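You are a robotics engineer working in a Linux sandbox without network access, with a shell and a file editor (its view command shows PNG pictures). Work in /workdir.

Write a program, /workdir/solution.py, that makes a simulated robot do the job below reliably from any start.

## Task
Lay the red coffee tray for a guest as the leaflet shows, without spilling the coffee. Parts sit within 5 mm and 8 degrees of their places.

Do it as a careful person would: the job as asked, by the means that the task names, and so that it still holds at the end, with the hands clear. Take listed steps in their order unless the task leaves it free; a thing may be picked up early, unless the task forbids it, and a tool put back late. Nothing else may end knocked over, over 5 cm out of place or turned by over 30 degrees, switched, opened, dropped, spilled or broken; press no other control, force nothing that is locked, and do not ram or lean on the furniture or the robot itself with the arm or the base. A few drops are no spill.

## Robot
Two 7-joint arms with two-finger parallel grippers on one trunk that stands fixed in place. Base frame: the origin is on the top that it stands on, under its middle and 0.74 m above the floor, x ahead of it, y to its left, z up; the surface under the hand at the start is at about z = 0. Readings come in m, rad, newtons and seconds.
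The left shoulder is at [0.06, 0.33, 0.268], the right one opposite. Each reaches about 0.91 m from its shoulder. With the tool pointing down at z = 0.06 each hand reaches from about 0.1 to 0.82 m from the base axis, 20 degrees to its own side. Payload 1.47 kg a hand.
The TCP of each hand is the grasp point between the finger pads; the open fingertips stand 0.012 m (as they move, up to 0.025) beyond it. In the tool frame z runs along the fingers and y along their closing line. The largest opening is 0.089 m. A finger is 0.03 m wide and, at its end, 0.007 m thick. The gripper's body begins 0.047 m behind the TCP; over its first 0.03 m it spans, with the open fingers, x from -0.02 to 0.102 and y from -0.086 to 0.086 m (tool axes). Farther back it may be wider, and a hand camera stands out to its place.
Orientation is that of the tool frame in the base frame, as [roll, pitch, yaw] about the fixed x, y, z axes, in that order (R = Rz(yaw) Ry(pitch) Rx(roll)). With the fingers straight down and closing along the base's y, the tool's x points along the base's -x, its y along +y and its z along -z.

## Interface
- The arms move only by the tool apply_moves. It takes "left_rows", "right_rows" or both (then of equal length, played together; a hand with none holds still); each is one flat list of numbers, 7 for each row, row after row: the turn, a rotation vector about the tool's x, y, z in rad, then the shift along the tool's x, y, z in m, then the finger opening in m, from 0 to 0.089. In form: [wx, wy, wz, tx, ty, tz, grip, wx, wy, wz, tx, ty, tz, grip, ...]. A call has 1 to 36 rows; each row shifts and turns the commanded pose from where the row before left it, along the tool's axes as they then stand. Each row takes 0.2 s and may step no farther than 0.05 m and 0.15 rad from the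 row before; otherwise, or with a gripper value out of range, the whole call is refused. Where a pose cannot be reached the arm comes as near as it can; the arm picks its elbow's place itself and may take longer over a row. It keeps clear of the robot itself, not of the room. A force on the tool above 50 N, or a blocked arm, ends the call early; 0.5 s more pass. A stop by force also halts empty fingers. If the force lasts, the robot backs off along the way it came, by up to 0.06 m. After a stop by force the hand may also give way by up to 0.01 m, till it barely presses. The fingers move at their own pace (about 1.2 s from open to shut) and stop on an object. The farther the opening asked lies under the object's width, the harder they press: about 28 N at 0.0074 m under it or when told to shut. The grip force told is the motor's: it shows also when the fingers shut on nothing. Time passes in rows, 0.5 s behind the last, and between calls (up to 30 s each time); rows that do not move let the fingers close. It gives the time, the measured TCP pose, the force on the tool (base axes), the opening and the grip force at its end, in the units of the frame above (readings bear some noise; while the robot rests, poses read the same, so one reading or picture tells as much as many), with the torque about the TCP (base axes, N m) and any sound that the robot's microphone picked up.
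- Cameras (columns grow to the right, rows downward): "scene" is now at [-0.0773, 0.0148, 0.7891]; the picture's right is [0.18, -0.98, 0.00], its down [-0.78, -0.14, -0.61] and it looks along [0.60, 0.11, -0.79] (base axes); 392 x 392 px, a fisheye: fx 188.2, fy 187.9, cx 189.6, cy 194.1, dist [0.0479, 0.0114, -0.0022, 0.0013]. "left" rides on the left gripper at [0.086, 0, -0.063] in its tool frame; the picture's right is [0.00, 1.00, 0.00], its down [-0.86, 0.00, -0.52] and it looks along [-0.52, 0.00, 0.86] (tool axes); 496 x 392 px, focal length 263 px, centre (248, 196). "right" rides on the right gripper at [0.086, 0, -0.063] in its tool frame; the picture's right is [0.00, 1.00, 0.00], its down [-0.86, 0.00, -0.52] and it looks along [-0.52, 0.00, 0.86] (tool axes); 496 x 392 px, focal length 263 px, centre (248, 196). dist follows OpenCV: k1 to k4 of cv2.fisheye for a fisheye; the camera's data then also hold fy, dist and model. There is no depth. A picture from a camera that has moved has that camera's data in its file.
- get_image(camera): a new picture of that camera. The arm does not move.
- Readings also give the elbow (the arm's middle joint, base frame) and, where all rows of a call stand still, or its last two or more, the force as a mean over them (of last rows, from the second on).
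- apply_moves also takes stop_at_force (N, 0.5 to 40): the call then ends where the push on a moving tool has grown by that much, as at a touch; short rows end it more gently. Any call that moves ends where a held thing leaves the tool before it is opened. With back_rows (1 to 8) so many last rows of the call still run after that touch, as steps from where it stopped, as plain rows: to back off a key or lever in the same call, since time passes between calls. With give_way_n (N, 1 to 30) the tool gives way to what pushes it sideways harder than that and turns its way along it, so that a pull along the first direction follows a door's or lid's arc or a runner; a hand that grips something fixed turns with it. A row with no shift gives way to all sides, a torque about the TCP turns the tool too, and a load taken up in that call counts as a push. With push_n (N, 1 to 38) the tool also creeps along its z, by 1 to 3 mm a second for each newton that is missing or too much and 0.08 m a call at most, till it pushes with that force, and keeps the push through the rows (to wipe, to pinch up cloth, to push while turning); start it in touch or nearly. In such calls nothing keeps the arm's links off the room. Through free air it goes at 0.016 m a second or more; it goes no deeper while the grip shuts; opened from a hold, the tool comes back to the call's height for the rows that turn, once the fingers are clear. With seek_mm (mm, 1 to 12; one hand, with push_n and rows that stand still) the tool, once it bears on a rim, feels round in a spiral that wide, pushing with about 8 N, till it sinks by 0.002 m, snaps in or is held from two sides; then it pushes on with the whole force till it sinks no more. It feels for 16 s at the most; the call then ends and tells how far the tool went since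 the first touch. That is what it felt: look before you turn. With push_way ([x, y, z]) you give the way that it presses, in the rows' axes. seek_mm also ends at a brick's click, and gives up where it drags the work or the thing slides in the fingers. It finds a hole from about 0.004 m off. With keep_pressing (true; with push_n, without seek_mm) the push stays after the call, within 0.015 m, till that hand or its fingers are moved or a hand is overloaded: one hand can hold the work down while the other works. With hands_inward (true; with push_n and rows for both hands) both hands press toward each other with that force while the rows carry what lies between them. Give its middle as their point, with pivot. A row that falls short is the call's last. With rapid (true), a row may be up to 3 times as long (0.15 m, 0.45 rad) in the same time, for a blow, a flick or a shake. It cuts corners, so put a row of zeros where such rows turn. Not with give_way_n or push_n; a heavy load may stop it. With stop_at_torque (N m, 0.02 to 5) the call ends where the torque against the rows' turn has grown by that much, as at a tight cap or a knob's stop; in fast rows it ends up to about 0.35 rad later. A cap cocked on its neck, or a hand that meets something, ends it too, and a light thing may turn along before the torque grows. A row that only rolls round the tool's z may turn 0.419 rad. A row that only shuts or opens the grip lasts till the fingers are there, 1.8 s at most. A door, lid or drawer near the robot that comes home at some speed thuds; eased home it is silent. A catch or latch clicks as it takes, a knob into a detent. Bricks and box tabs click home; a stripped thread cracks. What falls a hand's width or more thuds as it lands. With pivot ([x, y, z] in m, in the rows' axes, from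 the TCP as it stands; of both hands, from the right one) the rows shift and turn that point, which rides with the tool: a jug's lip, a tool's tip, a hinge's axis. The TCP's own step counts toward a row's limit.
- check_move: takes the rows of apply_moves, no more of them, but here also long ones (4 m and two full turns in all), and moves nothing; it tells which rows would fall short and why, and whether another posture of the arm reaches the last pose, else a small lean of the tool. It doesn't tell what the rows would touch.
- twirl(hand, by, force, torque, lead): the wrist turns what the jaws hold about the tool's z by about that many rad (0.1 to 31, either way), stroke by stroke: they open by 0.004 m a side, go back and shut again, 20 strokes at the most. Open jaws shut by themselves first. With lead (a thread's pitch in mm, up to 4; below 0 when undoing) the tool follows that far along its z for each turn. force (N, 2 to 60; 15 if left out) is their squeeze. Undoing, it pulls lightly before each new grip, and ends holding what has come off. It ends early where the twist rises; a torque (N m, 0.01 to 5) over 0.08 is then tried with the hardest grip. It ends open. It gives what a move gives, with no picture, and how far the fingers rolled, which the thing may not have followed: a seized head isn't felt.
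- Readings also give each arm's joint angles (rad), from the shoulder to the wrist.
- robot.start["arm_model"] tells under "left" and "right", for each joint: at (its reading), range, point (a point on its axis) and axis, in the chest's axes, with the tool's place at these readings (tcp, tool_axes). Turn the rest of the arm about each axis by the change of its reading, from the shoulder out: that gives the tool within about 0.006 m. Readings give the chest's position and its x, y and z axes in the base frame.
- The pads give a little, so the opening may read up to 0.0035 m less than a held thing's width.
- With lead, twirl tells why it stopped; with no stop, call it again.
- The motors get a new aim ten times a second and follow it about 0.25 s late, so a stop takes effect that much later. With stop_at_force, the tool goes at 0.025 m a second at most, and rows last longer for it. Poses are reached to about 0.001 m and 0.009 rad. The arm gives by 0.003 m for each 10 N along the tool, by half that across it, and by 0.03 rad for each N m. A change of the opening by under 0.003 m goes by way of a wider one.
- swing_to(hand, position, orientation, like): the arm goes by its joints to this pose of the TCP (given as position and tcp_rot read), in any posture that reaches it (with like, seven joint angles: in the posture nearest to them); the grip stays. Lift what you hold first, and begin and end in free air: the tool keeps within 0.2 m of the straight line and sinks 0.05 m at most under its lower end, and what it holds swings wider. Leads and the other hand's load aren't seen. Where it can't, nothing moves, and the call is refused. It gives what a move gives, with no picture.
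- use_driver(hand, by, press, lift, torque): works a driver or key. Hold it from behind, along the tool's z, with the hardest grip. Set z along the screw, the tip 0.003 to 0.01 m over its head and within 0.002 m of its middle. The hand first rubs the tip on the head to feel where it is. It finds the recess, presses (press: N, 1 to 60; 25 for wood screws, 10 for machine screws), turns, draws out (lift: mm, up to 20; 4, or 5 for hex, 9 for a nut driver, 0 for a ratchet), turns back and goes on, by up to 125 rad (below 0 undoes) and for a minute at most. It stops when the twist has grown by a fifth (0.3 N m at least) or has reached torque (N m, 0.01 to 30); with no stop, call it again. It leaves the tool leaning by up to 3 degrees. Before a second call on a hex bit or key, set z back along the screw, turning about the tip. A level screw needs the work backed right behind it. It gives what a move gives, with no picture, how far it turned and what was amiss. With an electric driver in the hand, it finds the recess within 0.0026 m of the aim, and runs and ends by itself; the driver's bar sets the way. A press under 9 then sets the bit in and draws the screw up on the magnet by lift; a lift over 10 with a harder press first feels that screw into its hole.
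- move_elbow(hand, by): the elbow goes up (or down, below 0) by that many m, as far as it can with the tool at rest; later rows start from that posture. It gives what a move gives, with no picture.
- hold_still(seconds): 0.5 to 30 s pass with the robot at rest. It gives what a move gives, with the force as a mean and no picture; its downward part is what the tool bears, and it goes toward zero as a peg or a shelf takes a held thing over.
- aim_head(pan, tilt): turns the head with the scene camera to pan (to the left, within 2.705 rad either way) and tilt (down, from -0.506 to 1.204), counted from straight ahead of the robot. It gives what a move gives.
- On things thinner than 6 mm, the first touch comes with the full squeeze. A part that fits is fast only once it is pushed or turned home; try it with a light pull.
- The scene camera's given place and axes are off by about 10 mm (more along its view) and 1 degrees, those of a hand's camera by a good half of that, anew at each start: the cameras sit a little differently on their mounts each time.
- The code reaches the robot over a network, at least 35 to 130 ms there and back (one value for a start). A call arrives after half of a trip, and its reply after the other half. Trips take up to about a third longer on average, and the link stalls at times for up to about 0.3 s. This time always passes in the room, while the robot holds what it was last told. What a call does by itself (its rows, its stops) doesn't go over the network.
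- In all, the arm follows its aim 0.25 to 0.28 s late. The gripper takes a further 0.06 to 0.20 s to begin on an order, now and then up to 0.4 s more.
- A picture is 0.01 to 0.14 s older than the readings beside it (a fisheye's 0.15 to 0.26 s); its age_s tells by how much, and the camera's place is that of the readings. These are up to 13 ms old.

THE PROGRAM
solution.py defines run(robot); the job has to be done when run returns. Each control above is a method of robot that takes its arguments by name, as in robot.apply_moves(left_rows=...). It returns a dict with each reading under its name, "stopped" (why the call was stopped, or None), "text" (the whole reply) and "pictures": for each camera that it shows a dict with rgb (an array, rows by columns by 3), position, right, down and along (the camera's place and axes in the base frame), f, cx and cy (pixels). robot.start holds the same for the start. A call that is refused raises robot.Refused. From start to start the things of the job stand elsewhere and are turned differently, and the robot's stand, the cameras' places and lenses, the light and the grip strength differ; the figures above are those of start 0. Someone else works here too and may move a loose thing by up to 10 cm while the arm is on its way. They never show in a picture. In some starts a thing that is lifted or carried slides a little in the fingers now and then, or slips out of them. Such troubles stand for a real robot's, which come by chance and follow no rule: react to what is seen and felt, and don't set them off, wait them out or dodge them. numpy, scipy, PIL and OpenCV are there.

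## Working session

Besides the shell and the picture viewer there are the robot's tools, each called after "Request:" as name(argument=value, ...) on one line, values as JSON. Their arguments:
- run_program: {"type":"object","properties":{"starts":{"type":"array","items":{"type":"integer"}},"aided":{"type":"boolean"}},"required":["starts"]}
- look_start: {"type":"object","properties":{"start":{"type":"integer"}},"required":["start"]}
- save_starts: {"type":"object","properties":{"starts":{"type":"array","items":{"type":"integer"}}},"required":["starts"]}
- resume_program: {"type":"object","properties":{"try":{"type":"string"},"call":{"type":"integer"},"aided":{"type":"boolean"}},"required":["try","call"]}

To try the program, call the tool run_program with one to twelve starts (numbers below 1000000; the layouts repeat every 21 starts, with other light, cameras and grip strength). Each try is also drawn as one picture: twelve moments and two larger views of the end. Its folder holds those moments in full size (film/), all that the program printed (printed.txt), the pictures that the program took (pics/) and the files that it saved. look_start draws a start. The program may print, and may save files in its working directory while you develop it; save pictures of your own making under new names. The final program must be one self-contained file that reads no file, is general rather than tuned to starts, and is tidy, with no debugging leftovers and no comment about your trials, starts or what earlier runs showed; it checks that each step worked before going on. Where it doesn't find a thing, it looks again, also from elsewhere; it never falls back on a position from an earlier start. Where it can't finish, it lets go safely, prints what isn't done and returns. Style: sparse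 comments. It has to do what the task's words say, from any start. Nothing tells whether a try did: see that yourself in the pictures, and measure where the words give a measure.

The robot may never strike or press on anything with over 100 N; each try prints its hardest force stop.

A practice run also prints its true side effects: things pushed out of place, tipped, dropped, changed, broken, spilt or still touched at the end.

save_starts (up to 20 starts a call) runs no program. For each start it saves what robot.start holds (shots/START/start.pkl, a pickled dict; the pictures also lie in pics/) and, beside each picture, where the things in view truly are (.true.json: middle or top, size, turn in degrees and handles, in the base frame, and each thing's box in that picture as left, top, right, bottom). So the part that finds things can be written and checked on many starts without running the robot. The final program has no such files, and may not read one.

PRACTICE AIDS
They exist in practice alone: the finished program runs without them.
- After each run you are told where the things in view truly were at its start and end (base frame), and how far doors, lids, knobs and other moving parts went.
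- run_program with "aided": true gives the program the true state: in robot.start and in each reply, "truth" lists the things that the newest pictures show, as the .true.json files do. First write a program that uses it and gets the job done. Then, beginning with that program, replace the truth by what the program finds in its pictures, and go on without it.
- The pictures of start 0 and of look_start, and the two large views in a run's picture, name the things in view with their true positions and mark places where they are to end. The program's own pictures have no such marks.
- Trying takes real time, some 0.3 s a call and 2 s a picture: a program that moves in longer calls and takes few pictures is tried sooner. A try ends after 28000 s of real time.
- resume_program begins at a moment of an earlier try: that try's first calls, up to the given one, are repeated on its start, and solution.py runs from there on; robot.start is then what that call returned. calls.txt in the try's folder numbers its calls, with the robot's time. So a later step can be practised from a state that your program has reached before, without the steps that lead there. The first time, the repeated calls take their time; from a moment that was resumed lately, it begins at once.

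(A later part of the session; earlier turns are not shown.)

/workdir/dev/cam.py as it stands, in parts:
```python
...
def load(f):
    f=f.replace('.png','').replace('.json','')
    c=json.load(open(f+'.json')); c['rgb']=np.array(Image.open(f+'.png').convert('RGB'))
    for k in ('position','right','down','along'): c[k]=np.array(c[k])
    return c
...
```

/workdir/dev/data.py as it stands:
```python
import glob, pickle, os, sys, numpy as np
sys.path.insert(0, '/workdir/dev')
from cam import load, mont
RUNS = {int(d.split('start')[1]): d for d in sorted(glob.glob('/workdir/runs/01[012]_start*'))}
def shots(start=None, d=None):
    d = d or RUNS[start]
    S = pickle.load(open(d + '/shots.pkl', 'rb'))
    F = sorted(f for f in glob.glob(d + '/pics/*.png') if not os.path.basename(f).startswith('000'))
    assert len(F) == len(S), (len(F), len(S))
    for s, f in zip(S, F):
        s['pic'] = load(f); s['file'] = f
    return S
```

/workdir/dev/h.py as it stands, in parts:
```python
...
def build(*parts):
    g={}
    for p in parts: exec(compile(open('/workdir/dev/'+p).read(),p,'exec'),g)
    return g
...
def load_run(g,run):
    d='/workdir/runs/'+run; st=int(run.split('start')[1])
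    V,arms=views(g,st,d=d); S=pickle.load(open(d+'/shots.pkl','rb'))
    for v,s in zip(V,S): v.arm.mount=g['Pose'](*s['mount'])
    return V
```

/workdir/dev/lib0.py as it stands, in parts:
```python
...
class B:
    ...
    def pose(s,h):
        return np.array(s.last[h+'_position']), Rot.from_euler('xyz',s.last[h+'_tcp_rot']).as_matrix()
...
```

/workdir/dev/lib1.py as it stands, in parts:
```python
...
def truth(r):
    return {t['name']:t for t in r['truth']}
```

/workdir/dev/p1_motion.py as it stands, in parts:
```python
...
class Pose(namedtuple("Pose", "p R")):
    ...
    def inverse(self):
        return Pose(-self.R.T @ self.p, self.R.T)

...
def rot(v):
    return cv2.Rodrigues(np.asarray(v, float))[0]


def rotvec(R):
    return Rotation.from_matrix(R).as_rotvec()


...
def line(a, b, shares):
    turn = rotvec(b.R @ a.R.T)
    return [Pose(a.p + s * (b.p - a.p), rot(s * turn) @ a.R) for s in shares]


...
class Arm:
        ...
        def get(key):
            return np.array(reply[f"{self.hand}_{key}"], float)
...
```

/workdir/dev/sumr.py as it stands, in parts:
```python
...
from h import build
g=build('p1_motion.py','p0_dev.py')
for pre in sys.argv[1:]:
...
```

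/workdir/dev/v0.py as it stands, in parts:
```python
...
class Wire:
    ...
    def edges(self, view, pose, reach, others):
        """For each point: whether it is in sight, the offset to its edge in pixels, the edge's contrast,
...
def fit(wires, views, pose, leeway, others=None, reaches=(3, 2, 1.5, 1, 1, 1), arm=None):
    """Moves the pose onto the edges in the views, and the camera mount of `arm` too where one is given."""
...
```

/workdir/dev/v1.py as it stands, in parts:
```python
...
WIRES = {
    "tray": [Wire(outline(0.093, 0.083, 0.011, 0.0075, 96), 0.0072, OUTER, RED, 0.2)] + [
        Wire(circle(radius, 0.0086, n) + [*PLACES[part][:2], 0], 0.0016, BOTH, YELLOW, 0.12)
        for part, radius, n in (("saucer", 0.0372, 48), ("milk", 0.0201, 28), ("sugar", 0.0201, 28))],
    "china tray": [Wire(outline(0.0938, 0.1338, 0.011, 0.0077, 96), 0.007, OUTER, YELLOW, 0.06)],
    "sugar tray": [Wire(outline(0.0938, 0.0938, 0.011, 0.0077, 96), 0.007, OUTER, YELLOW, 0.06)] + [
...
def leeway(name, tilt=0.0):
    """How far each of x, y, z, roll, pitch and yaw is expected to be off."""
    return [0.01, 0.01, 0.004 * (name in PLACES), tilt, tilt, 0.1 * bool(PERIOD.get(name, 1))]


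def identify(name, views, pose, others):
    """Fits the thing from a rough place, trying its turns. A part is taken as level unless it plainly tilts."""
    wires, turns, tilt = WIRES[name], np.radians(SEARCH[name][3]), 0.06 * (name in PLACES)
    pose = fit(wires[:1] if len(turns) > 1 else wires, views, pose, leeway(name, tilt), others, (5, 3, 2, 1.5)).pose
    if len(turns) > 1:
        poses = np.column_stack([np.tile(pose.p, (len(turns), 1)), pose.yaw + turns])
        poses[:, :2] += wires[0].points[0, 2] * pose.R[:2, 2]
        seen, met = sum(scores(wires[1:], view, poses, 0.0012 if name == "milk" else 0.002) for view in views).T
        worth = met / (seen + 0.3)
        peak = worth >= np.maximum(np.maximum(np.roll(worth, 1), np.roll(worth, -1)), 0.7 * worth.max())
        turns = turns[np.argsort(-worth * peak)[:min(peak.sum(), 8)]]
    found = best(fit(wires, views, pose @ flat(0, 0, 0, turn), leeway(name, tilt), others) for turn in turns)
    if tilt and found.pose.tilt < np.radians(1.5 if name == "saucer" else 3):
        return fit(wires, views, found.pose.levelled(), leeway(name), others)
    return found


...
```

View /tmp/m.png

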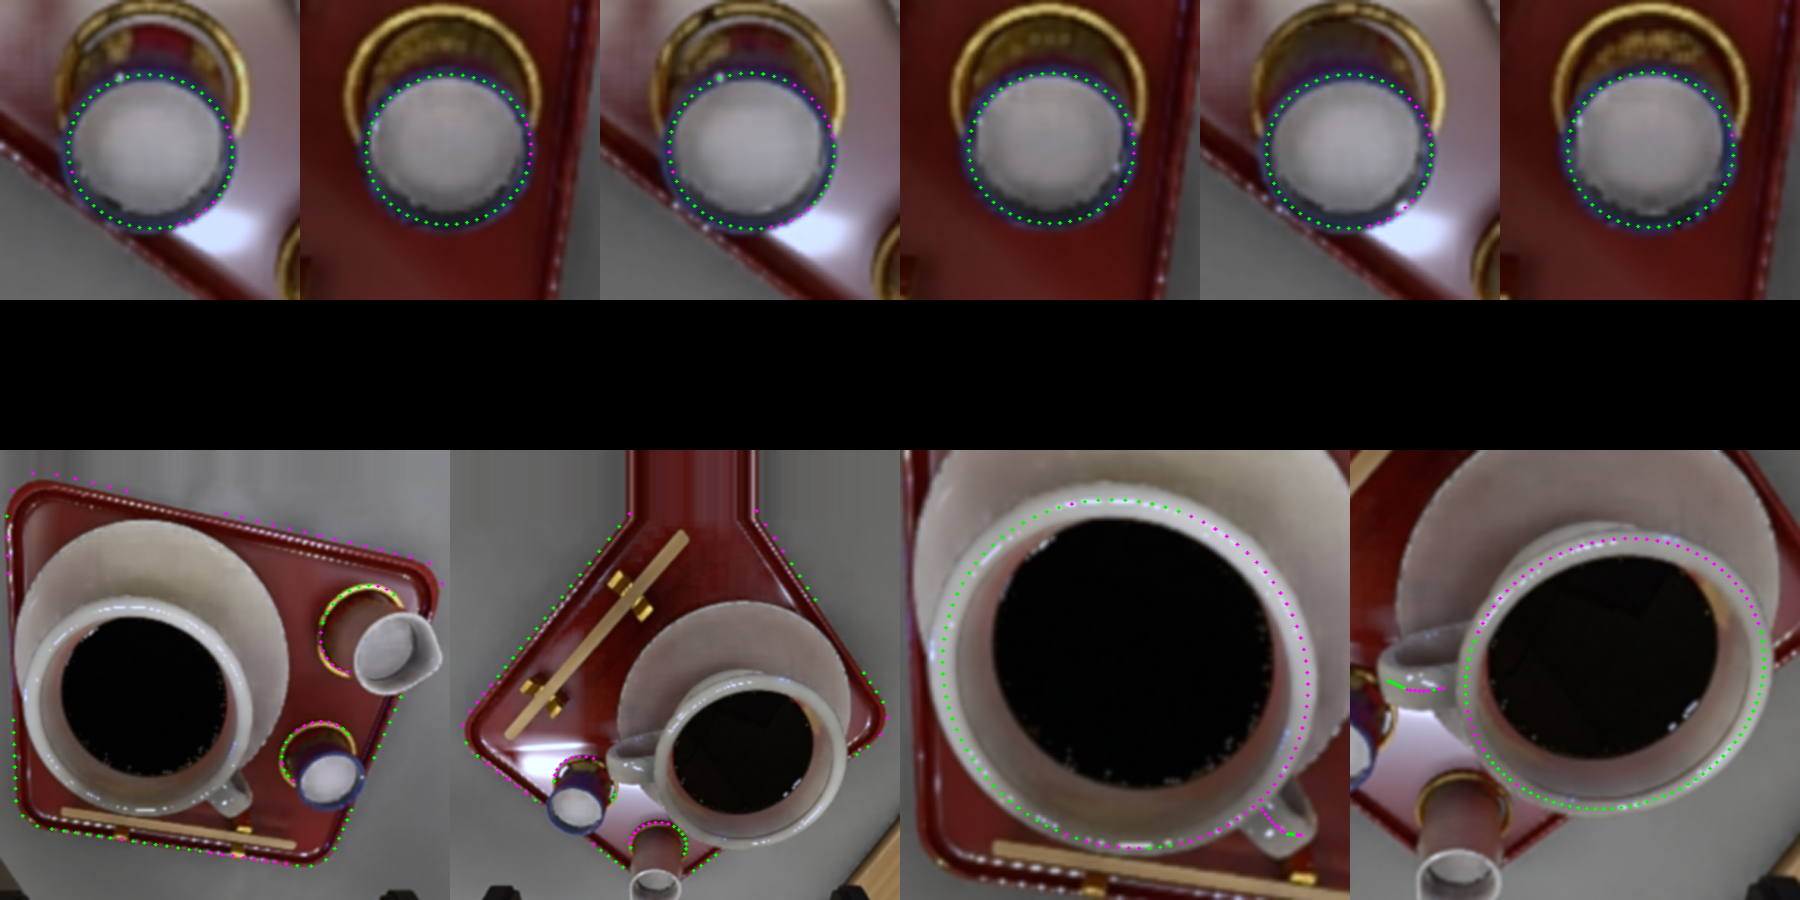

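```bash
cd /workdir && cat > /tmp/t7.py <<'E'
import sys,glob; sys.path.insert(0,'/workdir/dev')
from h import *
g=build('p1_motion.py'); Pose,rot,rotvec=g['Pose'],g['rot'],g['rotvec']
import data,cam
allv=[]
for d in sorted(glob.glob('/workdir/runs/01[89]_start*')):
    S=data.shots(0,d); M={}
    rel=[]
    for i,s in enumerate(S):
        c=s['pic']; eye=Pose(c['position'],rot(rotvec(np.column_stack([c[k] for k in ('right','down','along')]))))
        rel.append((s['hand'],Pose(s['p'],s['R']).inverse()@eye))
    for h in ('left','right'):
        P=np.array([np.r_[r.p,rotvec(r.R)] for hh,r in rel if hh==h]); M[h]=np.median(P,0)
    for i,(h,r) in enumerate(rel):
        dp=np.linalg.norm(r.p-M[h][:3])*1000; dr=np.degrees(np.linalg.norm(rotvec(r.R@rot(M[h][3:]).T)))
        allv.append((dp,dr))
        if dp>0.8 or dr>0.25: print(d[-12:],i,h,S[i]['tag'],round(dp,2),round(dr,2),S[i]['pic'].get('age_s'))
a=np.array(allv); print(len(a),np.percentile(a,[50,90,99],axis=0))
E
python3 /tmp/t7.py; grep -B3 -A2 "picture 56\|picture 57" runs/019_start37/log.txt | cut -c1-200; cat runs/019_start37/pics/$(ls runs/019_start37/pics | grep json | sed -n 60p)
```

```text
s/018_start1 1 left None look_from<survey<calibrate 0.82 0.11 0.03
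s/018_start1 2 left None look_from<survey<calibrate 0.89 0.1 0.028
s/018_start1 4 left None look_from<calibrate<get_bearings 1.22 0.16 0.046
s/018_start1 5 left None look_from<calibrate<get_bearings 1.2 0.12 0.039
s/018_start1 7 left None look_from<calibrate<get_bearings 0.86 0.17 0.026
s/018_start1 10 right None look_from<calibrate<get_bearings 1.08 0.25 0.027
s/018_start1 11 right None look_from<calibrate<get_bearings 2.24 0.23 0.03
s/018_start1 12 right None look_from<calibrate<get_bearings 1.23 0.11 0.022
s/018_start1 13 right None look_from<calibrate<get_bearings 2.07 0.17 0.037
s/018_start1 14 right saucer look_from<look_at<locate 1.09 0.14 0.032
s/018_start1 16 right saucer pick<shift<lay 1.21 0.13 0.031
s/018_start1 17 right saucer look_from<look_at<locate 1.05 0.03 0.04
s/018_start1 18 right saucer look_from<look_at<locate 1.49 0.05 0.042
s/018_start1 19 right saucer look_from<look_at<locate 0.89 0.09 0.018
s/018_start1 20 right saucer look_from<look_at<locate 1.18 0.06 0.02
s/018_start1 21 right saucer pick<shift<lay 1.11 0.08 0.036
s/018_start1 23 right saucer look_from<look_at<locate 1.36 0.1 0.023
s/018_start1 25 right saucer look_from<look_at<locate 1.17 0.06 0.017
s/018_start1 26 right saucer look_from<look_at<locate 1.04 0.08 0.042
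s/018_start1 30 left saucer look_from<look_at<locate 1.06 0.06 0.022
s/018_start1 32 right cup look_from<look_at<locate 1.59 0.16 0.045
s/018_start1 33 right cup pick<shift<lay 1.41 0.13 0.031
s/018_start1 35 right cup look_from<look_at<locate 0.85 0.11 0.032
s/018_start1 36 right cup look_from<look_at<locate 1.21 0.08 0.033
s/018_start1 39 right cup look_from<look_at<locate 0.98 0.14 0.025
s/018_start1 40 right cup look_from<look_at<locate 1.33 0.04 0.037
s/018_start1 43 right cup look_from<look_at<locate 0.81 0.09 0.014
s/018_start1 44 right cup look_from<look_at<locate 1.16 0.07 0.046
s/018_start1 45 left milk look_from<look_at<locate 0.84 0.15 0.014
s/018_start1 46 left milk look_from<look_at<locate 0.96 0.08 0.036
s/018_start1 47 left milk pick<shift<lay 1.06 0.08 0.033
s/018_start1 48 left milk carry<shift<lay 1.29 0.07 0.027
s/018_start1 49 left milk look_from<look_at<locate 1.31 0.08 0.029
s/018_start1 51 left sugar look_from<look_at<locate 1.2 0.13 0.029
s/018_start1 52 left sugar look_from<look_at<locate 1.05 0.18 0.041
s/018_start1 55 right sugar look_from<look_at<locate 1.29 0.15 0.032
s/018_start1 56 right sugar look_from<look_at<locate 0.94 0.11 0.043
s/018_start1 57 left stirrer look_from<look_at<locate 0.9 0.13 0.034
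s/018_start1 59 left stirrer pick<shift<lay 1.27 0.09 0.016
s/018_start1 62 left stirrer look_from<look_at<locate 1.08 0.08 0.037
s/018_start1 63 left inspect look_from<look_at<locate 1.17 0.09 0.044
/018_start10 0 right None look_from<sight<get_bearings 1.32 0.08 0.097
/018_start10 1 left None look_from<survey<calibrate 1.07 0.09 0.12
/018_start10 3 left None look_from<sight<calibrate 0.89 0.31 0.114
/018_start10 5 left None look_from<calibrate<get_bearings 1.41 0.06 0.116
/018_start10 6 left None look_from<calibrate<get_bearings 0.85 0.06 0.108
/018_start10 7 left None look_from<calibrate<get_bearings 1.08 0.11 0.113
/018_start10 9 right None look_from<survey<calibrate 0.82 0.12 0.111
/018_start10 10 right None look_from<calibrate<get_bearings 1.01 0.17 0.118
/018_start10 11 right None look_from<calibrate<get_bearings 1.69 0.07 0.098
/018_start10 12 right None look_from<calibrate<get_bearings 0.84 0.08 0.094
/018_start10 13 right None look_from<calibrate<get_bearings 1.82 0.14 0.108
/018_start10 14 right saucer look_from<look_at<locate 1.07 0.03 0.105
/018_start10 15 right saucer look_from<look_at<locate 0.81 0.06 0.095
/018_start10 16 right saucer pick<shift<lay 1.34 0.1 0.116
/018_start10 19 right saucer look_from<look_at<locate 1.34 0.09 0.106
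/018_start10 20 right cup look_from<look_at<locate 1.32 0.02 0.094
/018_start10 21 right cup look_from<look_at<locate 1.12 0.13 0.111
/018_start10 22 right cup pick<shift<lay 1.07 0.08 0.097
/018_start10 23 right cup carry<shift<lay 0.81 0.07 0.096
/018_start10 25 right cup look_from<look_at<locate 1.47 0.1 0.088
/018_start10 26 right milk look_from<look_at<locate 1.71 0.09 0.099
/018_start10 28 left milk pick<shift<lay 1.05 0.05 0.118
/018_start10 29 left milk carry<shift<lay 1.12 0.14 0.095
/018_start10 30 left milk look_from<look_at<locate 0.94 0.12 0.12
/018_start10 33 left sugar look_from<look_at<locate 1.09 0.1 0.09
/018_start10 36 right sugar look_from<look_at<locate 0.92 0.08 0.094
/018_start10 37 right sugar look_from<look_at<locate 1.23 0.12 0.098
/018_start10 38 right stirrer look_from<look_at<locate 1.92 0.22 0.119
/018_start10 40 right stirrer pick<shift<lay 1.36 0.06 0.099
/018_start10 42 right stirrer look_from<look_at<locate 0.91 0.1 0.108
/018_start10 43 right stirrer look_from<look_at<locate 1.09 0.08 0.088
/018_start10 44 right inspect look_from<look_at<locate 1.62 0.05 0.097
/018_start11 0 right None look_from<sight<get_bearings 1.48 0.13 0.034
/018_start11 3 left None look_from<sight<calibrate 0.9 0.07 0.034
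/018_start11 6 left None look_from<calibrate<get_bearings 0.83 0.09 0.039
/018_start11 7 left None look_from<calibrate<get_bearings 1.17 0.13 0.034
/018_start11 11 right None look_from<calibrate<get_bearings 1.24 0.11 0.049
/018_start11 13 right None look_from<calibrate<get_bearings 1.08 0.1 0.048
/018_start11 15 right saucer look_from<look_at<locate 1.1 0.07 0.021
/018_start11 17 right saucer look_from<look_at<locate 0.93 0.11 0.045
/018_start11 20 right saucer look_from<look_at<locate 1.24 0.1 0.034
/018_start11 24 right saucer look_from<look_at<locate 1.2 0.12 0.034
/018_start11 25 right cup look_from<look_at<locate 1.02 0.08 0.024
/018_start11 26 right cup look_from<look_at<locate 0.87 0.08 0.039
/018_start11 27 right cup pick<shift<lay 1.26 0.12 0.032
/018_start11 28 right cup carry<shift<lay 1.05 0.05 0.041
/018_start11 29 right cup look_from<look_at<locate 0.99 0.08 0.022
/018_start11 31 left milk look_from<look_at<locate 1.08 0.09 0.017
/018_start11 32 left milk look_from<look_at<locate 0.8 0.04 0.033
/018_start11 34 left milk carry<shift<lay 0.94 0.12 0.031
/018_start11 35 left milk look_from<look_at<locate 1.52 0.16 0.02
/018_start11 37 left sugar look_from<look_at<locate 0.86 0.26 0.015
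/018_start11 38 left sugar look_from<look_at<locate 0.82 0.01 0.038
/018_start11 41 left sugar look_from<look_at<locate 0.92 0.12 0.028
/018_start11 43 left stirrer look_from<look_at<locate 0.97 0.12 0.038
/018_start11 48 left stirrer look_from<look_at<locate 1.19 0.08 0.022
/018_start11 49 left inspect look_from<look_at<locate 1.58 0.15 0.048
/018_start11 52 left inspect look_from<look_at<locate 1.07 0.1 0.048
/018_start12 0 right None look_from<sight<get_bearings 1.08 0.04 0.036
/018_start12 4 left None look_from<calibrate<get_bearings 2.61 0.62 0.014
/018_start12 5 left None look_from<calibrate<get_bearings 1.81 0.15 0.031
/018_start12 6 left None look_from<calibrate<get_bearings 0.86 0.05 0.042
/018_start12 7 left None look_from<calibrate<get_bearings 1.69 0.17 0.028
/018_start12 11 right None look_from<calibrate<get_bearings 1.73 0.12 0.022
/018_start12 13 right None look_from<calibrate<get_bearings 1.29 0.16 0.033
/018_start12 14 right saucer look_from<look_at<locate 1.36 0.16 0.024
/018_start12 15 right saucer look_from<look_at<locate 0.91 0.11 0.021
/018_start12 18 right saucer look_from<look_at<locate 1.33 0.06 0.026
/018_start12 20 right cup look_from<look_at<locate 1.27 0.07 0.035
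/018_start12 21 right cup look_from<look_at<locate 1.08 0.06 0.015
/018_start12 22 right cup pick<shift<lay 0.99 0.04 0.016
/018_start12 23 right cup carry<shift<lay 1.66 0.1 0.034
/018_start12 24 right cup look_from<look_at<locate 1.46 0.14 0.043
/018_start12 27 left milk look_from<look_at<locate 0.89 0.08 0.037
/018_start12 28 left milk pick<shift<lay 1.46 0.08 0.043
/018_start12 31 left milk look_from<look_at<locate 1.25 0.14 0.041
/018_start12 32 left sugar look_from<look_at<locate 0.85 0.2 0.039
/018_start12 33 left sugar look_from<look_at<locate 0.99 0.17 0.026
/018_start12 37 left sugar look_from<look_at<locate 1.52 0.04 0.014
/018_start12 38 left stirrer look_from<look_at<locate 1.95 0.22 0.042
/018_start12 39 left stirrer look_from<look_at<locate 0.9 0.1 0.019
/018_start12 40 left stirrer pick<shift<lay 0.93 0.07 0.018
/018_start12 43 left stirrer look_from<look_at<locate 1.18 0.12 0.023
/018_start12 44 left inspect look_from<look_at<locate 2.03 0.12 0.037
/018_start19 4 left None look_from<calibrate<get_bearings 0.9 0.17 0.095
/018_start19 5 left None look_from<calibrate<get_bearings 1.57 0.11 0.083
/018_start19 7 left None look_from<calibrate<get_bearings 1.49 0.1 0.085
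/018_start19 8 right None look_from<survey<calibrate 1.11 0.07 0.099
/018_start19 11 right None look_from<calibrate<get_bearings 1.1 0.09 0.084
/018_start19 12 right None look_from<calibrate<get_bearings 1.17 0.14 0.082
/018_start19 13 right None look_from<calibrate<get_bearings 1.88 0.14 0.083
/018_start19 14 right saucer look_from<look_at<locate 1.55 0.02 0.077
/018_start19 17 right saucer carry<shift<lay 1.06 0.07 0.074
/018_start19 18 right saucer look_from<look_at<locate 1.02 0.09 0.098
/018_start19 19 right saucer look_from<look_at<locate 1.15 0.05 0.075
/018_start19 20 right cup look_from<look_at<locate 1.39 0.05 0.101
/018_start19 22 right cup pick<shift<lay 1.64 0.03 0.075
/018_start19 25 right cup look_from<look_at<locate 1.22 0.12 0.074
/018_start19 27 right milk look_from<look_at<locate 1.07 0.07 0.103
/018_start19 28 right milk pick<shift<lay 0.84 0.03 0.085
/018_start19 29 right milk carry<shift<lay 0.9 0.1 0.099
/018_start19 31 right milk look_from<look_at<locate 1.41 0.07 0.082
/018_start19 33 left sugar look_from<look_at<locate 1.37 0.08 0.1
/018_start19 34 left sugar pick<shift<lay 0.88 0.08 0.078
/018_start19 35 left sugar carry<shift<lay 1.29 0.13 0.079
/018_start19 36 left sugar look_from<look_at<locate 1.23 0.09 0.073
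/018_start19 37 left sugar look_from<look_at<locate 0.81 0.03 0.07
/018_start19 38 left stirrer look_from<look_at<locate 0.96 0.13 0.088
/018_start19 39 left stirrer look_from<look_at<locate 1.01 0.04 0.082
/018_start19 40 left stirrer pick<shift<lay 0.97 0.07 0.089
/018_start19 41 left stirrer carry<shift<lay 1.57 0.11 0.079
/018_start19 42 left stirrer look_from<look_at<locate 1.1 0.09 0.08
/018_start19 45 left inspect look_from<look_at<locate 1.35 0.05 0.096
s/018_start7 0 right None look_from<sight<get_bearings 1.29 0.08 0.05
s/018_start7 5 left None look_from<calibrate<get_bearings 1.49 0.13 0.022
s/018_start7 6 left None look_from<calibrate<get_bearings 0.82 0.12 0.038
s/018_start7 7 left None look_from<calibrate<get_bearings 1.45 0.09 0.027
s/018_start7 10 right None look_from<calibrate<get_bearings 0.94 0.07 0.046
s/018_start7 11 right None look_from<calibrate<get_bearings 1.59 0.17 0.044
s/018_start7 13 right None look_from<calibrate<get_bearings 1.2 0.1 0.046
s/018_start7 14 right saucer look_from<look_at<locate 1.01 0.11 0.048
s/018_start7 15 right saucer look_from<look_at<locate 1.29 0.12 0.026
s/018_start7 16 right saucer pick<shift<lay 0.86 0.09 0.026
s/018_start7 18 right saucer look_from<look_at<locate 1.4 0.06 0.023
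s/018_start7 20 right saucer look_from<look_at<locate 1.54 0.12 0.05
s/018_start7 23 right cup look_from<look_at<locate 1.38 0.13 0.051
s/018_start7 24 right cup pick<shift<lay 1.18 0.07 0.035
s/018_start7 25 right cup carry<shift<lay 1.08 0.07 0.039
s/018_start7 26 right cup look_from<look_at<locate 1.34 0.12 0.024
s/018_start7 29 left milk look_from<look_at<locate 0.9 0.1 0.034
s/018_start7 30 left milk pick<shift<lay 0.97 0.09 0.028
s/018_start7 31 left milk look_from<look_at<locate 1.02 0.06 0.044
s/018_start7 32 left milk look_from<look_at<locate 1.1 0.02 0.052
s/018_start7 33 left milk carry<shift<lay 1.02 0.1 0.047
s/018_start7 35 left milk look_from<look_at<locate 1.36 0.14 0.025
s/018_start7 36 right milk pick<shift<lay 0.83 0.03 0.051
s/018_start7 37 right milk carry<shift<lay 1.34 0.08 0.035
s/018_start7 38 right milk look_from<look_at<locate 1.54 0.11 0.034
s/018_start7 40 left sugar look_from<look_at<locate 0.92 0.15 0.024
s/018_start7 41 left sugar look_from<look_at<locate 1.32 0.05 0.047
s/018_start7 43 left sugar carry<shift<lay 1.21 0.09 0.045
s/018_start7 44 left sugar look_from<look_at<locate 1.65 0.13 0.032
s/018_start7 46 left stirrer look_from<look_at<locate 1.39 0.11 0.043
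s/018_start7 48 left stirrer pick<shift<lay 1.53 0.11 0.043
s/018_start7 49 left stirrer carry<shift<lay 0.96 0.1 0.021
s/018_start7 50 left stirrer look_from<look_at<locate 1.41 0.1 0.024
s/018_start7 53 left inspect look_from<look_at<locate 1.17 0.06 0.026
s/019_start1 0 right None look_from<sight<get_bearings 1.04 0.05 0.026
s/019_start1 2 left None look_from<survey<calibrate 1.07 0.06 0.023
s/019_start1 3 left None look_from<sight<calibrate 0.4 0.28 0.035
s/019_start1 4 left None look_from<calibrate<get_bearings 0.99 0.1 0.043
s/019_start1 5 left None look_from<calibrate<get_bearings 1.15 0.22 0.037
s/019_start1 7 left None look_from<calibrate<get_bearings 1.13 0.14 0.024
s/019_start1 11 right None look_from<calibrate<get_bearings 1.46 0.16 0.026
s/019_start1 12 right None look_from<calibrate<get_bearings 1.13 0.09 0.014
s/019_start1 13 right None look_from<calibrate<get_bearings 1.74 0.23 0.016
s/019_start1 14 right saucer look_from<look_at<locate 1.54 0.07 0.031
s/019_start1 16 right saucer pick<shift<lay 1.05 0.08 0.017
s/019_start1 18 right saucer look_from<look_at<locate 1.28 0.12 0.032
s/019_start1 20 right cup look_from<look_at<locate 1.51 0.11 0.027
s/019_start1 22 right cup pick<shift<lay 1.32 0.09 0.028
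s/019_start1 24 right cup look_from<look_at<locate 1.16 0.07 0.016
s/019_start1 25 right cup look_from<look_at<locate 1.1 0.06 0.018
s/019_start1 28 right cup look_from<look_at<locate 0.9 0.11 0.02
s/019_start1 29 right cup look_from<look_at<locate 1.35 0.13 0.045
s/019_start1 31 left milk look_from<look_at<locate 0.91 0.1 0.031
s/019_start1 32 left milk pick<shift<lay 1.09 0.11 0.038
s/019_start1 33 left milk carry<shift<lay 1.2 0.2 0.045
s/019_start1 34 left milk look_from<look_at<locate 0.98 0.15 0.043
s/019_start1 37 left sugar look_from<look_at<locate 1.17 0.13 0.026
s/019_start1 40 right sugar look_from<look_at<locate 1.12 0.17 0.037
s/019_start1 41 right sugar look_from<look_at<locate 0.85 0.15 0.028
s/019_start1 42 left stirrer look_from<look_at<locate 0.82 0.34 0.035
s/019_start1 45 left stirrer carry<shift<lay 0.81 0.12 0.045
s/019_start1 46 left stirrer look_from<look_at<locate 0.84 0.13 0.031
s/019_start1 47 left stirrer look_from<look_at<locate 1.07 0.13 0.023
s/019_start1 48 left inspect look_from<look_at<locate 1.17 0.12 0.021
s/019_start1 49 left inspect look_from<look_at<locate 0.84 0.08 0.036
/019_start21 0 right None look_from<sight<get_bearings 1.41 0.04 0.031
/019_start21 5 left None look_from<calibrate<get_bearings 1.28 0.21 0.022
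/019_start21 7 left None look_from<calibrate<get_bearings 1.65 0.08 0.019
< truncated lines 223-263 >
...19_start25 19 right saucer look_from<look_at<locate 1.27 0.06 0.048
/019_start25 20 right cup look_from<look_at<locate 1.51 0.05 0.024
/019_start25 23 right cup carry<shift<lay 2.1 0.04 0.048
/019_start25 24 right cup look_from<look_at<locate 1.49 0.09 0.026
/019_start25 26 right cup pick<shift<lay 0.81 0.05 0.025
/019_start25 27 right cup carry<shift<lay 0.88 0.14 0.05
/019_start25 28 right cup look_from<look_at<locate 0.95 0.11 0.035
/019_start25 29 right cup look_from<look_at<locate 1.01 0.08 0.021
/019_start25 31 left milk look_from<look_at<locate 1.45 0.06 0.044
/019_start25 34 left milk look_from<look_at<locate 1.14 0.08 0.039
/019_start25 36 left sugar look_from<look_at<locate 1.12 0.05 0.035
/019_start25 40 left sugar look_from<look_at<locate 1.22 0.13 0.022
/019_start25 41 left sugar look_from<look_at<locate 0.83 0.1 0.048
/019_start25 42 left stirrer look_from<look_at<locate 2.04 0.11 0.041
/019_start25 44 left stirrer pick<shift<lay 1.77 0.09 0.026
/019_start25 46 left stirrer look_from<look_at<locate 1.49 0.11 0.035
/019_start25 47 left stirrer look_from<look_at<locate 0.92 0.04 0.044
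/019_start25 49 left inspect look_from<look_at<locate 1.36 0.01 0.05
/019_start26 0 right None look_from<sight<get_bearings 0.9 0.18 0.028
/019_start26 5 left None look_from<calibrate<get_bearings 1.0 0.17 0.034
/019_start26 7 left None look_from<calibrate<get_bearings 0.92 0.29 0.044
/019_start26 10 right None look_from<calibrate<get_bearings 0.87 0.1 0.035
/019_start26 11 right None look_from<calibrate<get_bearings 0.96 0.17 0.029
/019_start26 13 right None look_from<calibrate<get_bearings 0.96 0.16 0.05
/019_start26 15 right saucer look_from<look_at<locate 0.88 0.1 0.021
/019_start26 16 right saucer pick<shift<lay 1.1 0.17 0.025
/019_start26 19 right saucer look_from<look_at<locate 1.22 0.11 0.03
/019_start26 20 right cup look_from<look_at<locate 1.47 0.17 0.039
/019_start26 22 left cup pick<shift<lay 1.06 0.14 0.052
/019_start26 27 left milk look_from<look_at<locate 0.89 0.22 0.048
/019_start26 31 right milk look_from<look_at<locate 1.23 0.14 0.038
/019_start26 33 left sugar look_from<look_at<locate 0.85 0.2 0.043
/019_start26 34 left sugar pick<shift<lay 0.99 0.18 0.024
/019_start26 35 left sugar look_from<look_at<locate 0.82 0.18 0.037
/019_start26 38 left sugar look_from<look_at<locate 0.91 0.21 0.047
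/019_start26 39 left sugar pick<shift<lay 0.86 0.17 0.037
/019_start26 43 left stirrer look_from<look_at<locate 0.78 0.46 0.044
/019_start26 45 left stirrer pick<shift<lay 1.21 0.18 0.038
/019_start26 48 left stirrer look_from<look_at<locate 0.94 0.2 0.031
/019_start26 51 left stirrer look_from<look_at<locate 0.93 0.06 0.031
/019_start26 53 left stirrer look_from<look_at<locate 0.94 0.19 0.029
/019_start26 57 right stirrer look_from<survey<guesses 0.34 0.31 0.045
/019_start26 59 right stirrer look_from<look_at<locate 0.85 0.18 0.023
/019_start26 60 right stirrer look_from<look_at<locate 1.0 0.13 0.038
/019_start26 61 right stirrer look_from<look_at<locate 0.97 0.28 0.035
/019_start26 64 right stirrer look_from<look_at<locate 1.24 0.19 0.035
/019_start26 68 left stirrer look_from<survey<guesses 1.08 0.15 0.046
/019_start26 74 left stirrer look_from<look_at<locate 0.59 0.26 0.028
/019_start26 75 left stirrer look_from<survey<guesses 1.02 0.11 0.037
/019_start26 77 right stirrer look_from<survey<guesses 0.9 0.16 0.04
/019_start26 78 right stirrer look_from<survey<guesses 1.52 0.16 0.041
/019_start26 79 right stirrer look_from<look_at<locate 1.24 0.19 0.031
/019_start26 82 right stirrer look_from<look_at<locate 1.37 0.16 0.041
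/019_start27 0 right None look_from<sight<get_bearings 1.15 0.04 0.045
/019_start27 1 left None look_from<survey<calibrate 0.84 0.16 0.032
/019_start27 2 left None look_from<survey<calibrate 1.14 0.05 0.026
/019_start27 3 left None look_from<sight<calibrate 0.85 0.07 0.035
/019_start27 4 left None look_from<calibrate<get_bearings 0.86 0.24 0.036
/019_start27 5 left None look_from<calibrate<get_bearings 1.25 0.08 0.024
/019_start27 6 left None look_from<calibrate<get_bearings 1.36 0.08 0.029
/019_start27 7 left None look_from<calibrate<get_bearings 1.59 0.06 0.04
/019_start27 8 right None look_from<survey<calibrate 1.19 0.24 0.023
/019_start27 9 right None look_from<survey<calibrate 0.91 0.05 0.037
/019_start27 10 right None look_from<calibrate<get_bearings 1.51 0.1 0.026
/019_start27 11 right None look_from<calibrate<get_bearings 1.28 0.03 0.024
/019_start27 12 right None look_from<calibrate<get_bearings 1.0 0.1 0.036
/019_start27 13 right None look_from<calibrate<get_bearings 1.68 0.09 0.024
/019_start27 14 right saucer look_from<look_at<locate 1.64 0.08 0.049
/019_start27 15 right saucer look_from<look_at<locate 0.9 0.07 0.051
/019_start27 17 right saucer carry<shift<lay 1.05 0.1 0.034
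/019_start27 18 right saucer look_from<look_at<locate 1.45 0.07 0.039
/019_start27 19 right saucer look_from<look_at<locate 0.84 0.03 0.02
/019_start27 20 right cup look_from<look_at<locate 1.82 0.05 0.045
/019_start27 21 right cup look_from<look_at<locate 0.86 0.07 0.036
/019_start27 22 right cup pick<shift<lay 1.67 0.03 0.049
/019_start27 24 right cup look_from<look_at<locate 0.84 0.08 0.042
/019_start27 25 right cup look_from<look_at<locate 1.35 0.03 0.033
/019_start27 27 left milk look_from<look_at<locate 0.94 0.06 0.03
/019_start27 28 left milk pick<shift<lay 1.37 0.11 0.048
/019_start27 31 left milk look_from<look_at<locate 1.04 0.03 0.018
/019_start27 32 left sugar look_from<look_at<locate 1.04 0.12 0.022
/019_start27 34 left sugar pick<shift<lay 0.87 0.08 0.026
/019_start27 35 left sugar look_from<look_at<locate 1.13 0.05 0.048
/019_start27 36 left sugar look_from<look_at<locate 0.91 0.08 0.04
/019_start27 37 left sugar look_from<look_at<locate 1.49 0.06 0.027
/019_start27 38 left sugar look_from<look_at<locate 0.82 0.06 0.042
/019_start27 40 left sugar carry<shift<lay 0.94 0.08 0.028
/019_start27 41 left sugar look_from<look_at<locate 1.04 0.05 0.038
/019_start27 43 left stirrer look_from<look_at<locate 1.05 0.11 0.044
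/019_start27 45 left stirrer pick<shift<lay 1.47 0.09 0.026
/019_start27 47 left stirrer look_from<look_at<locate 1.21 0.08 0.033
/019_start27 49 left inspect look_from<look_at<locate 1.3 0.14 0.022
/019_start27 50 left inspect look_from<look_at<locate 0.91 0.05 0.047
/019_start28 4 left None look_from<calibrate<get_bearings 1.25 0.13 0.041
/019_start28 5 left None look_from<calibrate<get_bearings 0.97 0.12 0.037
/019_start28 7 left None look_from<calibrate<get_bearings 0.94 0.13 0.028
/019_start28 8 right None look_from<survey<calibrate 0.91 0.11 0.041
/019_start28 11 right None look_from<calibrate<get_bearings 0.85 0.08 0.047
/019_start28 13 right None look_from<calibrate<get_bearings 1.4 0.09 0.046
/019_start28 14 right saucer look_from<look_at<locate 1.1 0.07 0.027
/019_start28 18 right saucer look_from<look_at<locate 1.5 0.17 0.049
/019_start28 19 right saucer look_from<look_at<locate 1.05 0.08 0.041
/019_start28 22 right cup pick<shift<lay 0.96 0.11 0.031
/019_start28 24 right cup look_from<look_at<locate 0.8 0.05 0.043
/019_start28 37 left sugar look_from<look_at<locate 1.03 0.1 0.02
/019_start28 43 left stirrer look_from<look_at<locate 0.99 0.27 0.038
/019_start28 46 left stirrer carry<shift<lay 0.94 0.1 0.049
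/019_start29 0 right None look_from<sight<get_bearings 1.14 0.15 0.048
/019_start29 5 left None look_from<calibrate<get_bearings 1.07 0.23 0.036
/019_start29 7 left None look_from<calibrate<get_bearings 1.05 0.18 0.037
/019_start29 11 right None look_from<calibrate<get_bearings 1.65 0.21 0.034
/019_start29 13 right None look_from<calibrate<get_bearings 0.84 0.17 0.041
/019_start29 14 right saucer look_from<look_at<locate 0.8 0.13 0.045
/019_start29 15 right saucer look_from<look_at<locate 1.18 0.15 0.027
/019_start29 18 right saucer look_from<look_at<locate 1.14 0.21 0.042
/019_start29 21 right cup look_from<look_at<locate 0.9 0.13 0.033
/019_start29 22 left cup pick<shift<lay 0.92 0.14 0.052
/019_start29 25 left cup look_from<look_at<locate 0.87 0.15 0.048
/019_start29 26 left milk look_from<look_at<locate 0.85 0.12 0.044
/019_start29 31 left milk look_from<look_at<locate 1.16 0.14 0.022
/019_start29 33 right milk carry<shift<lay 1.1 0.1 0.037
/019_start29 34 right milk look_from<look_at<locate 0.97 0.22 0.032
/019_start29 39 left sugar carry<shift<lay 0.83 0.14 0.043
/019_start29 45 left stirrer carry<shift<lay 1.09 0.16 0.044
/019_start29 46 left stirrer look_from<look_at<locate 1.49 0.21 0.022
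/019_start29 49 left inspect look_from<look_at<locate 0.98 0.21 0.028
/019_start36 0 right None look_from<sight<get_bearings 1.43 0.16 0.03
/019_start36 1 left None look_from<survey<calibrate 0.85 0.06 0.021
/019_start36 4 left None look_from<calibrate<get_bearings 1.13 0.07 0.028
/019_start36 5 left None look_from<calibrate<get_bearings 1.14 0.14 0.037
/019_start36 7 left None look_from<calibrate<get_bearings 1.22 0.17 0.019
/019_start36 8 right None look_from<survey<calibrate 0.94 0.14 0.037
/019_start36 11 right None look_from<calibrate<get_bearings 1.08 0.11 0.036
/019_start36 13 right None look_from<calibrate<get_bearings 1.58 0.17 0.024
/019_start36 16 right saucer pick<shift<lay 0.89 0.08 0.04
/019_start36 17 right saucer carry<shift<lay 1.05 0.12 0.026
/019_start36 18 right saucer look_from<look_at<locate 0.93 0.15 0.039
/019_start36 23 right cup carry<shift<lay 1.24 0.15 0.026
/019_start36 27 right milk look_from<look_at<locate 1.02 0.12 0.039
/019_start36 28 left milk pick<shift<lay 0.87 0.06 0.022
/019_start36 31 left milk look_from<look_at<locate 0.93 0.19 0.02
/019_start36 37 left sugar look_from<look_at<locate 1.1 0.07 0.046
/019_start36 41 left sugar look_from<look_at<locate 0.93 0.16 0.047
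/019_start36 47 left stirrer look_from<look_at<locate 0.81 0.11 0.028
/019_start36 52 left inspect look_from<look_at<locate 1.28 0.22 0.047
/019_start36 54 left inspect look_from<survey<guesses 0.97 0.13 0.044
/019_start36 56 right inspect look_from<survey<guesses 1.33 0.13 0.021
/019_start36 59 right inspect look_from<look_at<locate 1.24 0.11 0.046
/019_start37 0 right None look_from<sight<get_bearings 1.34 0.16 0.047
/019_start37 1 left None look_from<survey<calibrate 0.81 0.07 0.02
/019_start37 2 left None look_from<survey<calibrate 0.88 0.17 0.035
/019_start37 5 left None look_from<calibrate<get_bearings 0.92 0.18 0.047
/019_start37 7 left None look_from<calibrate<get_bearings 1.32 0.08 0.028
/019_start37 8 right None look_from<survey<calibrate 1.07 0.08 0.032
/019_start37 9 right None look_from<survey<calibrate 1.18 0.06 0.017
/019_start37 11 right None look_from<calibrate<get_bearings 1.04 0.07 0.014
/019_start37 12 right None look_from<calibrate<get_bearings 0.86 0.1 0.018
/019_start37 13 right None look_from<calibrate<get_bearings 1.36 0.13 0.031
/019_start37 14 right saucer look_from<look_at<locate 1.11 0.04 0.02
/019_start37 19 right saucer look_from<look_at<locate 1.15 0.04 0.023
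/019_start37 20 right cup look_from<look_at<locate 1.19 0.12 0.016
/019_start37 22 right cup pick<shift<lay 1.4 0.13 0.04
/019_start37 23 right cup carry<shift<lay 0.95 0.11 0.035
/019_start37 24 right cup look_from<look_at<locate 0.93 0.17 0.045
/019_start37 25 right cup look_from<look_at<locate 1.12 0.12 0.03
/019_start37 31 left milk look_from<look_at<locate 0.95 0.14 0.046
/019_start37 32 left milk look_from<look_at<locate 1.08 0.04 0.021
/019_start37 36 right milk pick<shift<lay 1.56 0.16 0.02
/019_start37 38 right milk look_from<look_at<locate 1.17 0.09 0.034
/019_start37 39 right milk look_from<look_at<locate 1.03 0.13 0.023
/019_start37 40 right sugar look_from<look_at<locate 1.17 0.13 0.032
/019_start37 44 right sugar look_from<look_at<locate 0.93 0.08 0.045
/019_start37 46 left stirrer look_from<look_at<locate 1.22 0.26 0.04
/019_start37 48 left stirrer look_from<look_at<locate 0.93 0.09 0.034
/019_start37 50 left stirrer look_from<look_at<locate 1.18 0.1 0.041
/019_start37 56 left inspect look_from<look_at<locate 2.48 0.25 0.046
/019_start37 59 left inspect look_from<look_at<locate 1.06 0.18 0.015
/019_start38 0 right None look_from<sight<get_bearings 0.98 0.1 0.055
/019_start38 4 left None look_from<calibrate<get_bearings 0.95 0.09 0.026
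/019_start38 5 left None look_from<calibrate<get_bearings 1.41 0.07 0.052
/019_start38 7 left None look_from<calibrate<get_bearings 1.17 0.11 0.051
/019_start38 8 right None look_from<survey<calibrate 1.41 0.09 0.044
/019_start38 9 right None look_from<survey<calibrate 1.2 0.1 0.046
/019_start38 12 right None look_from<calibrate<get_bearings 1.33 0.06 0.036
/019_start38 13 right None look_from<calibrate<get_bearings 1.66 0.07 0.025
/019_start38 14 right saucer look_from<look_at<locate 1.75 0.08 0.042
/019_start38 17 right saucer carry<shift<lay 1.2 0.11 0.043
/019_start38 18 right saucer look_from<look_at<locate 0.97 0.07 0.029
/019_start38 19 right saucer look_from<look_at<locate 1.41 0.08 0.049
/019_start38 20 right cup look_from<look_at<locate 1.68 0.12 0.041
/019_start38 25 left cup look_from<look_at<locate 1.14 0.12 0.038
/019_start38 26 left milk look_from<look_at<locate 1.31 0.13 0.043
/019_start38 27 left milk look_from<look_at<locate 0.86 0.08 0.04
/019_start38 29 left milk look_from<look_at<locate 0.94 0.06 0.033
/019_start38 31 left milk look_from<look_at<locate 0.89 0.08 0.024
/019_start38 36 left milk look_from<look_at<locate 1.33 0.08 0.051
/019_start38 37 left sugar look_from<look_at<locate 1.33 0.03 0.043
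/019_start38 42 left sugar look_from<look_at<locate 1.19 0.07 0.04
/019_start38 44 left stirrer look_from<look_at<locate 0.94 0.1 0.044
/019_start38 45 left stirrer pick<shift<lay 1.0 0.02 0.031
/019_start38 46 left stirrer carry<shift<lay 0.91 0.06 0.043
/019_start38 48 left stirrer look_from<look_at<locate 1.32 0.04 0.02
/019_start38 49 left inspect look_from<look_at<locate 1.39 0.07 0.038
867 [[0.84048741 0.09381583]
 [1.40292332 0.16786458]
 [1.95298955 0.26605225]]
    still sugar p[ 0.4465 -0.0643  0.0048] yaw -47.7 tilt 0.0 seen 1.00 met 0.98 err [ 0.5  0.7 -0.2] 0.0 true tilt 0
   off stirrer [-0.3 -0.8  0.4] [-0.1  0. ]
 340.8 l swing<travel<look_from                 p[ 0.5048 -0.098   0.1613] e[0.8 0.7 0.3] q[ 0.75  0.56  0.03  1.47 -0.02  1.11 -1.1 ] F[-0.2 -0.2  0.2] w0.0887 g0.1  
       picture 56 inspect look_from<look_at<locate
 344.2 l swing<travel<look_from                 p[ 0.4925 -0.1102  0.1607] e[ 0.1  0.2 -0.3] q[ 0.8   0.56 -0.01  1.47  0.    1.12  1.11] F[-0.2 -1.5  0. ] w0.0887 g0.2  
       picture 57 inspect look_from<look_at<locate
    locate tray p[ 0.5016 -0.1069  0.    ] yaw 151.9 tilt 0.0 seen 0.60 met 0.56 err [0.6 0.1 0. ] -0.1 true tilt 0
    inspect saucer p[ 0.5187 -0.135   0.0048] yaw 31.7 tilt 5.8 seen 0.78 met 0.95 err [ 1.7  2.  -0.2] -0.0 true tilt 0
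{"position": [0.4769, -0.1809, 0.2238], "right": [-0.953, 0.303, -0.0006], "down": [0.2588, 0.8153, 0.5179], "along": [0.1575, 0.4935, -0.8554], "f": 262.6, "cx": 248.0, "cy": 196.0, "age_s": 0.046}
```

```bash
cd /workdir && cat > /tmp/t8.py <<'E'
import sys,glob; sys.path.insert(0,'/workdir/dev')
from h import *
g=build('p1_motion.py','p0_dev.py','v0.py','v1.py'); 
globals().update({k:g[k] for k in ('Pose','flat','rot','rotvec','fit','WIRES','UP','identify','scores','leeway','line')})
import data,cam
def eye(c): return Pose(c['position'],rot(rotvec(np.column_stack([c[k] for k in ('right','down','along')]))))
R={}
for d in sorted(glob.glob('/workdir/runs/019_start*')):
    run=d.split('/')[-1]; V=load_run(g,run); S=data.shots(0,d)
    for h in ('left','right'):
        idx=[i for i,s in enumerate(S) if s['hand']==h]
        rel=[Pose(S[i]['p'],S[i]['R']).inverse()@eye(S[i]['pic']) for i in idx]
        P=np.array([np.r_[r.p,rotvec(r.R)] for r in rel]).mean(0); given=Pose(P[:3],rot(P[3:]))
        cal=[i for i in idx if 'calibrate<get' in S[i]['tag'] or 'survey<cal' in S[i]['tag']]
        m0=V[idx[0]].arm.mount; out=[]
        for w in (0,0.5,1):
            for i in idx: V[i].tool=line(Pose(S[i]['p'],S[i]['R']),eye(S[i]['pic'])@given.inverse(),[w])[0]
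            arm=V[idx[0]].arm; arm.mount=m0; vs=[V[i] for i in cal]
            f=fit(WIRES['tray'],vs,vs[-1].truth['tray'],leeway('tray'),None,(3,2,1.5,1,1,1,1),arm)
            E=np.vstack([x.edges(v,f.pose,1,None) for v in vs for x in WIRES['tray']]); E=E[(E[:,0]>0)&(E[:,2]>0.7)]
            errs=[]
            for a in idx:
                if a+1 in idx and 'look_at' in S[a]['tag'] and S[a]['tag']==S[a+1]['tag'] and S[a]['tag'].split()[0] in('milk','saucer','cup') and (a-1 not in idx or S[a-1]['tag']!=S[a]['tag']):
                    n=S[a]['tag'].split()[0]; t=V[a+1].truth[n]
                    ff=identify(n,V[a:a+2],t,{k:p for k,p in V[a+1].truth.items() if k!=n})
                    if ff.met>0.5 and V[a+1].info[n]['tilt']==0: errs.append(np.r_[(ff.pose.p-t.p)*1000,ff.met])
            R.setdefault(w,[]).append((f.met,np.median(abs(E[:,1])))); R.setdefault((w,'e'),[]).extend(errs)
for w in (0,0.5,1):
    e=np.array(R[w,'e']); print(w,'tray met, median offset',np.mean(R[w],0),'parts rms',np.sqrt((e[:,:3]**2).mean(0)),'met',e[:,3].mean(),e[:,3].min(),len(e))
E
python3 /tmp/t8.py; python3 - <<'E'
import pickle,glob
s=pickle.load(open(sorted(glob.glob('/workdir/shots/*/start.pkl'))[0],'rb')); print(list(s.keys()))
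E
sed -n 1,14p runs/019_start37/calls.txt | cut -c1-200
```

```text
0 tray met, median offset [0.8745 0.2655] parts rms [0.3094 0.3457 0.7078] met 0.9257399363752526 0.7036291962223393 58
0.5 tray met, median offset [0.8833 0.2544] parts rms [0.4463 0.4739 0.6155] met 0.9397411879085131 0.7816963126616818 58
1 tray met, median offset [0.8836 0.2574] parts rms [0.716  0.761  0.6484] met 0.9405362534654562 0.8080357142857143 58
['stopped', 'text', 't', 'left_position', 'left_tcp_rot', 'left_wrist_force', 'left_torque', 'left_width', 'left_grasp_force', 'left_joint angles', 'left_elbow', 'right_position', 'right_tcp_rot', 'right_wrist_force', 'right_torque', 'right_width', 'right_grasp_force', 'right_joint angles', 'right_elbow', 'chest position', 'chest axes', 'head pan, tilt', 'pictures', 'arm_model']
1 3.2 s swing_to
2 5.0 s apply_moves
3 7.6 s swing_to
4 8.4 s apply_moves
5 8.4 s get_image
6 10.2 s swing_to
7 11.9 s swing_to
8 12.0 s get_image
9 13.5 s swing_to
10 13.6 s get_image
11 17.0 s swing_to
12 17.1 s get_image
13 18.7 s swing_to
14 18.7 s get_image
```

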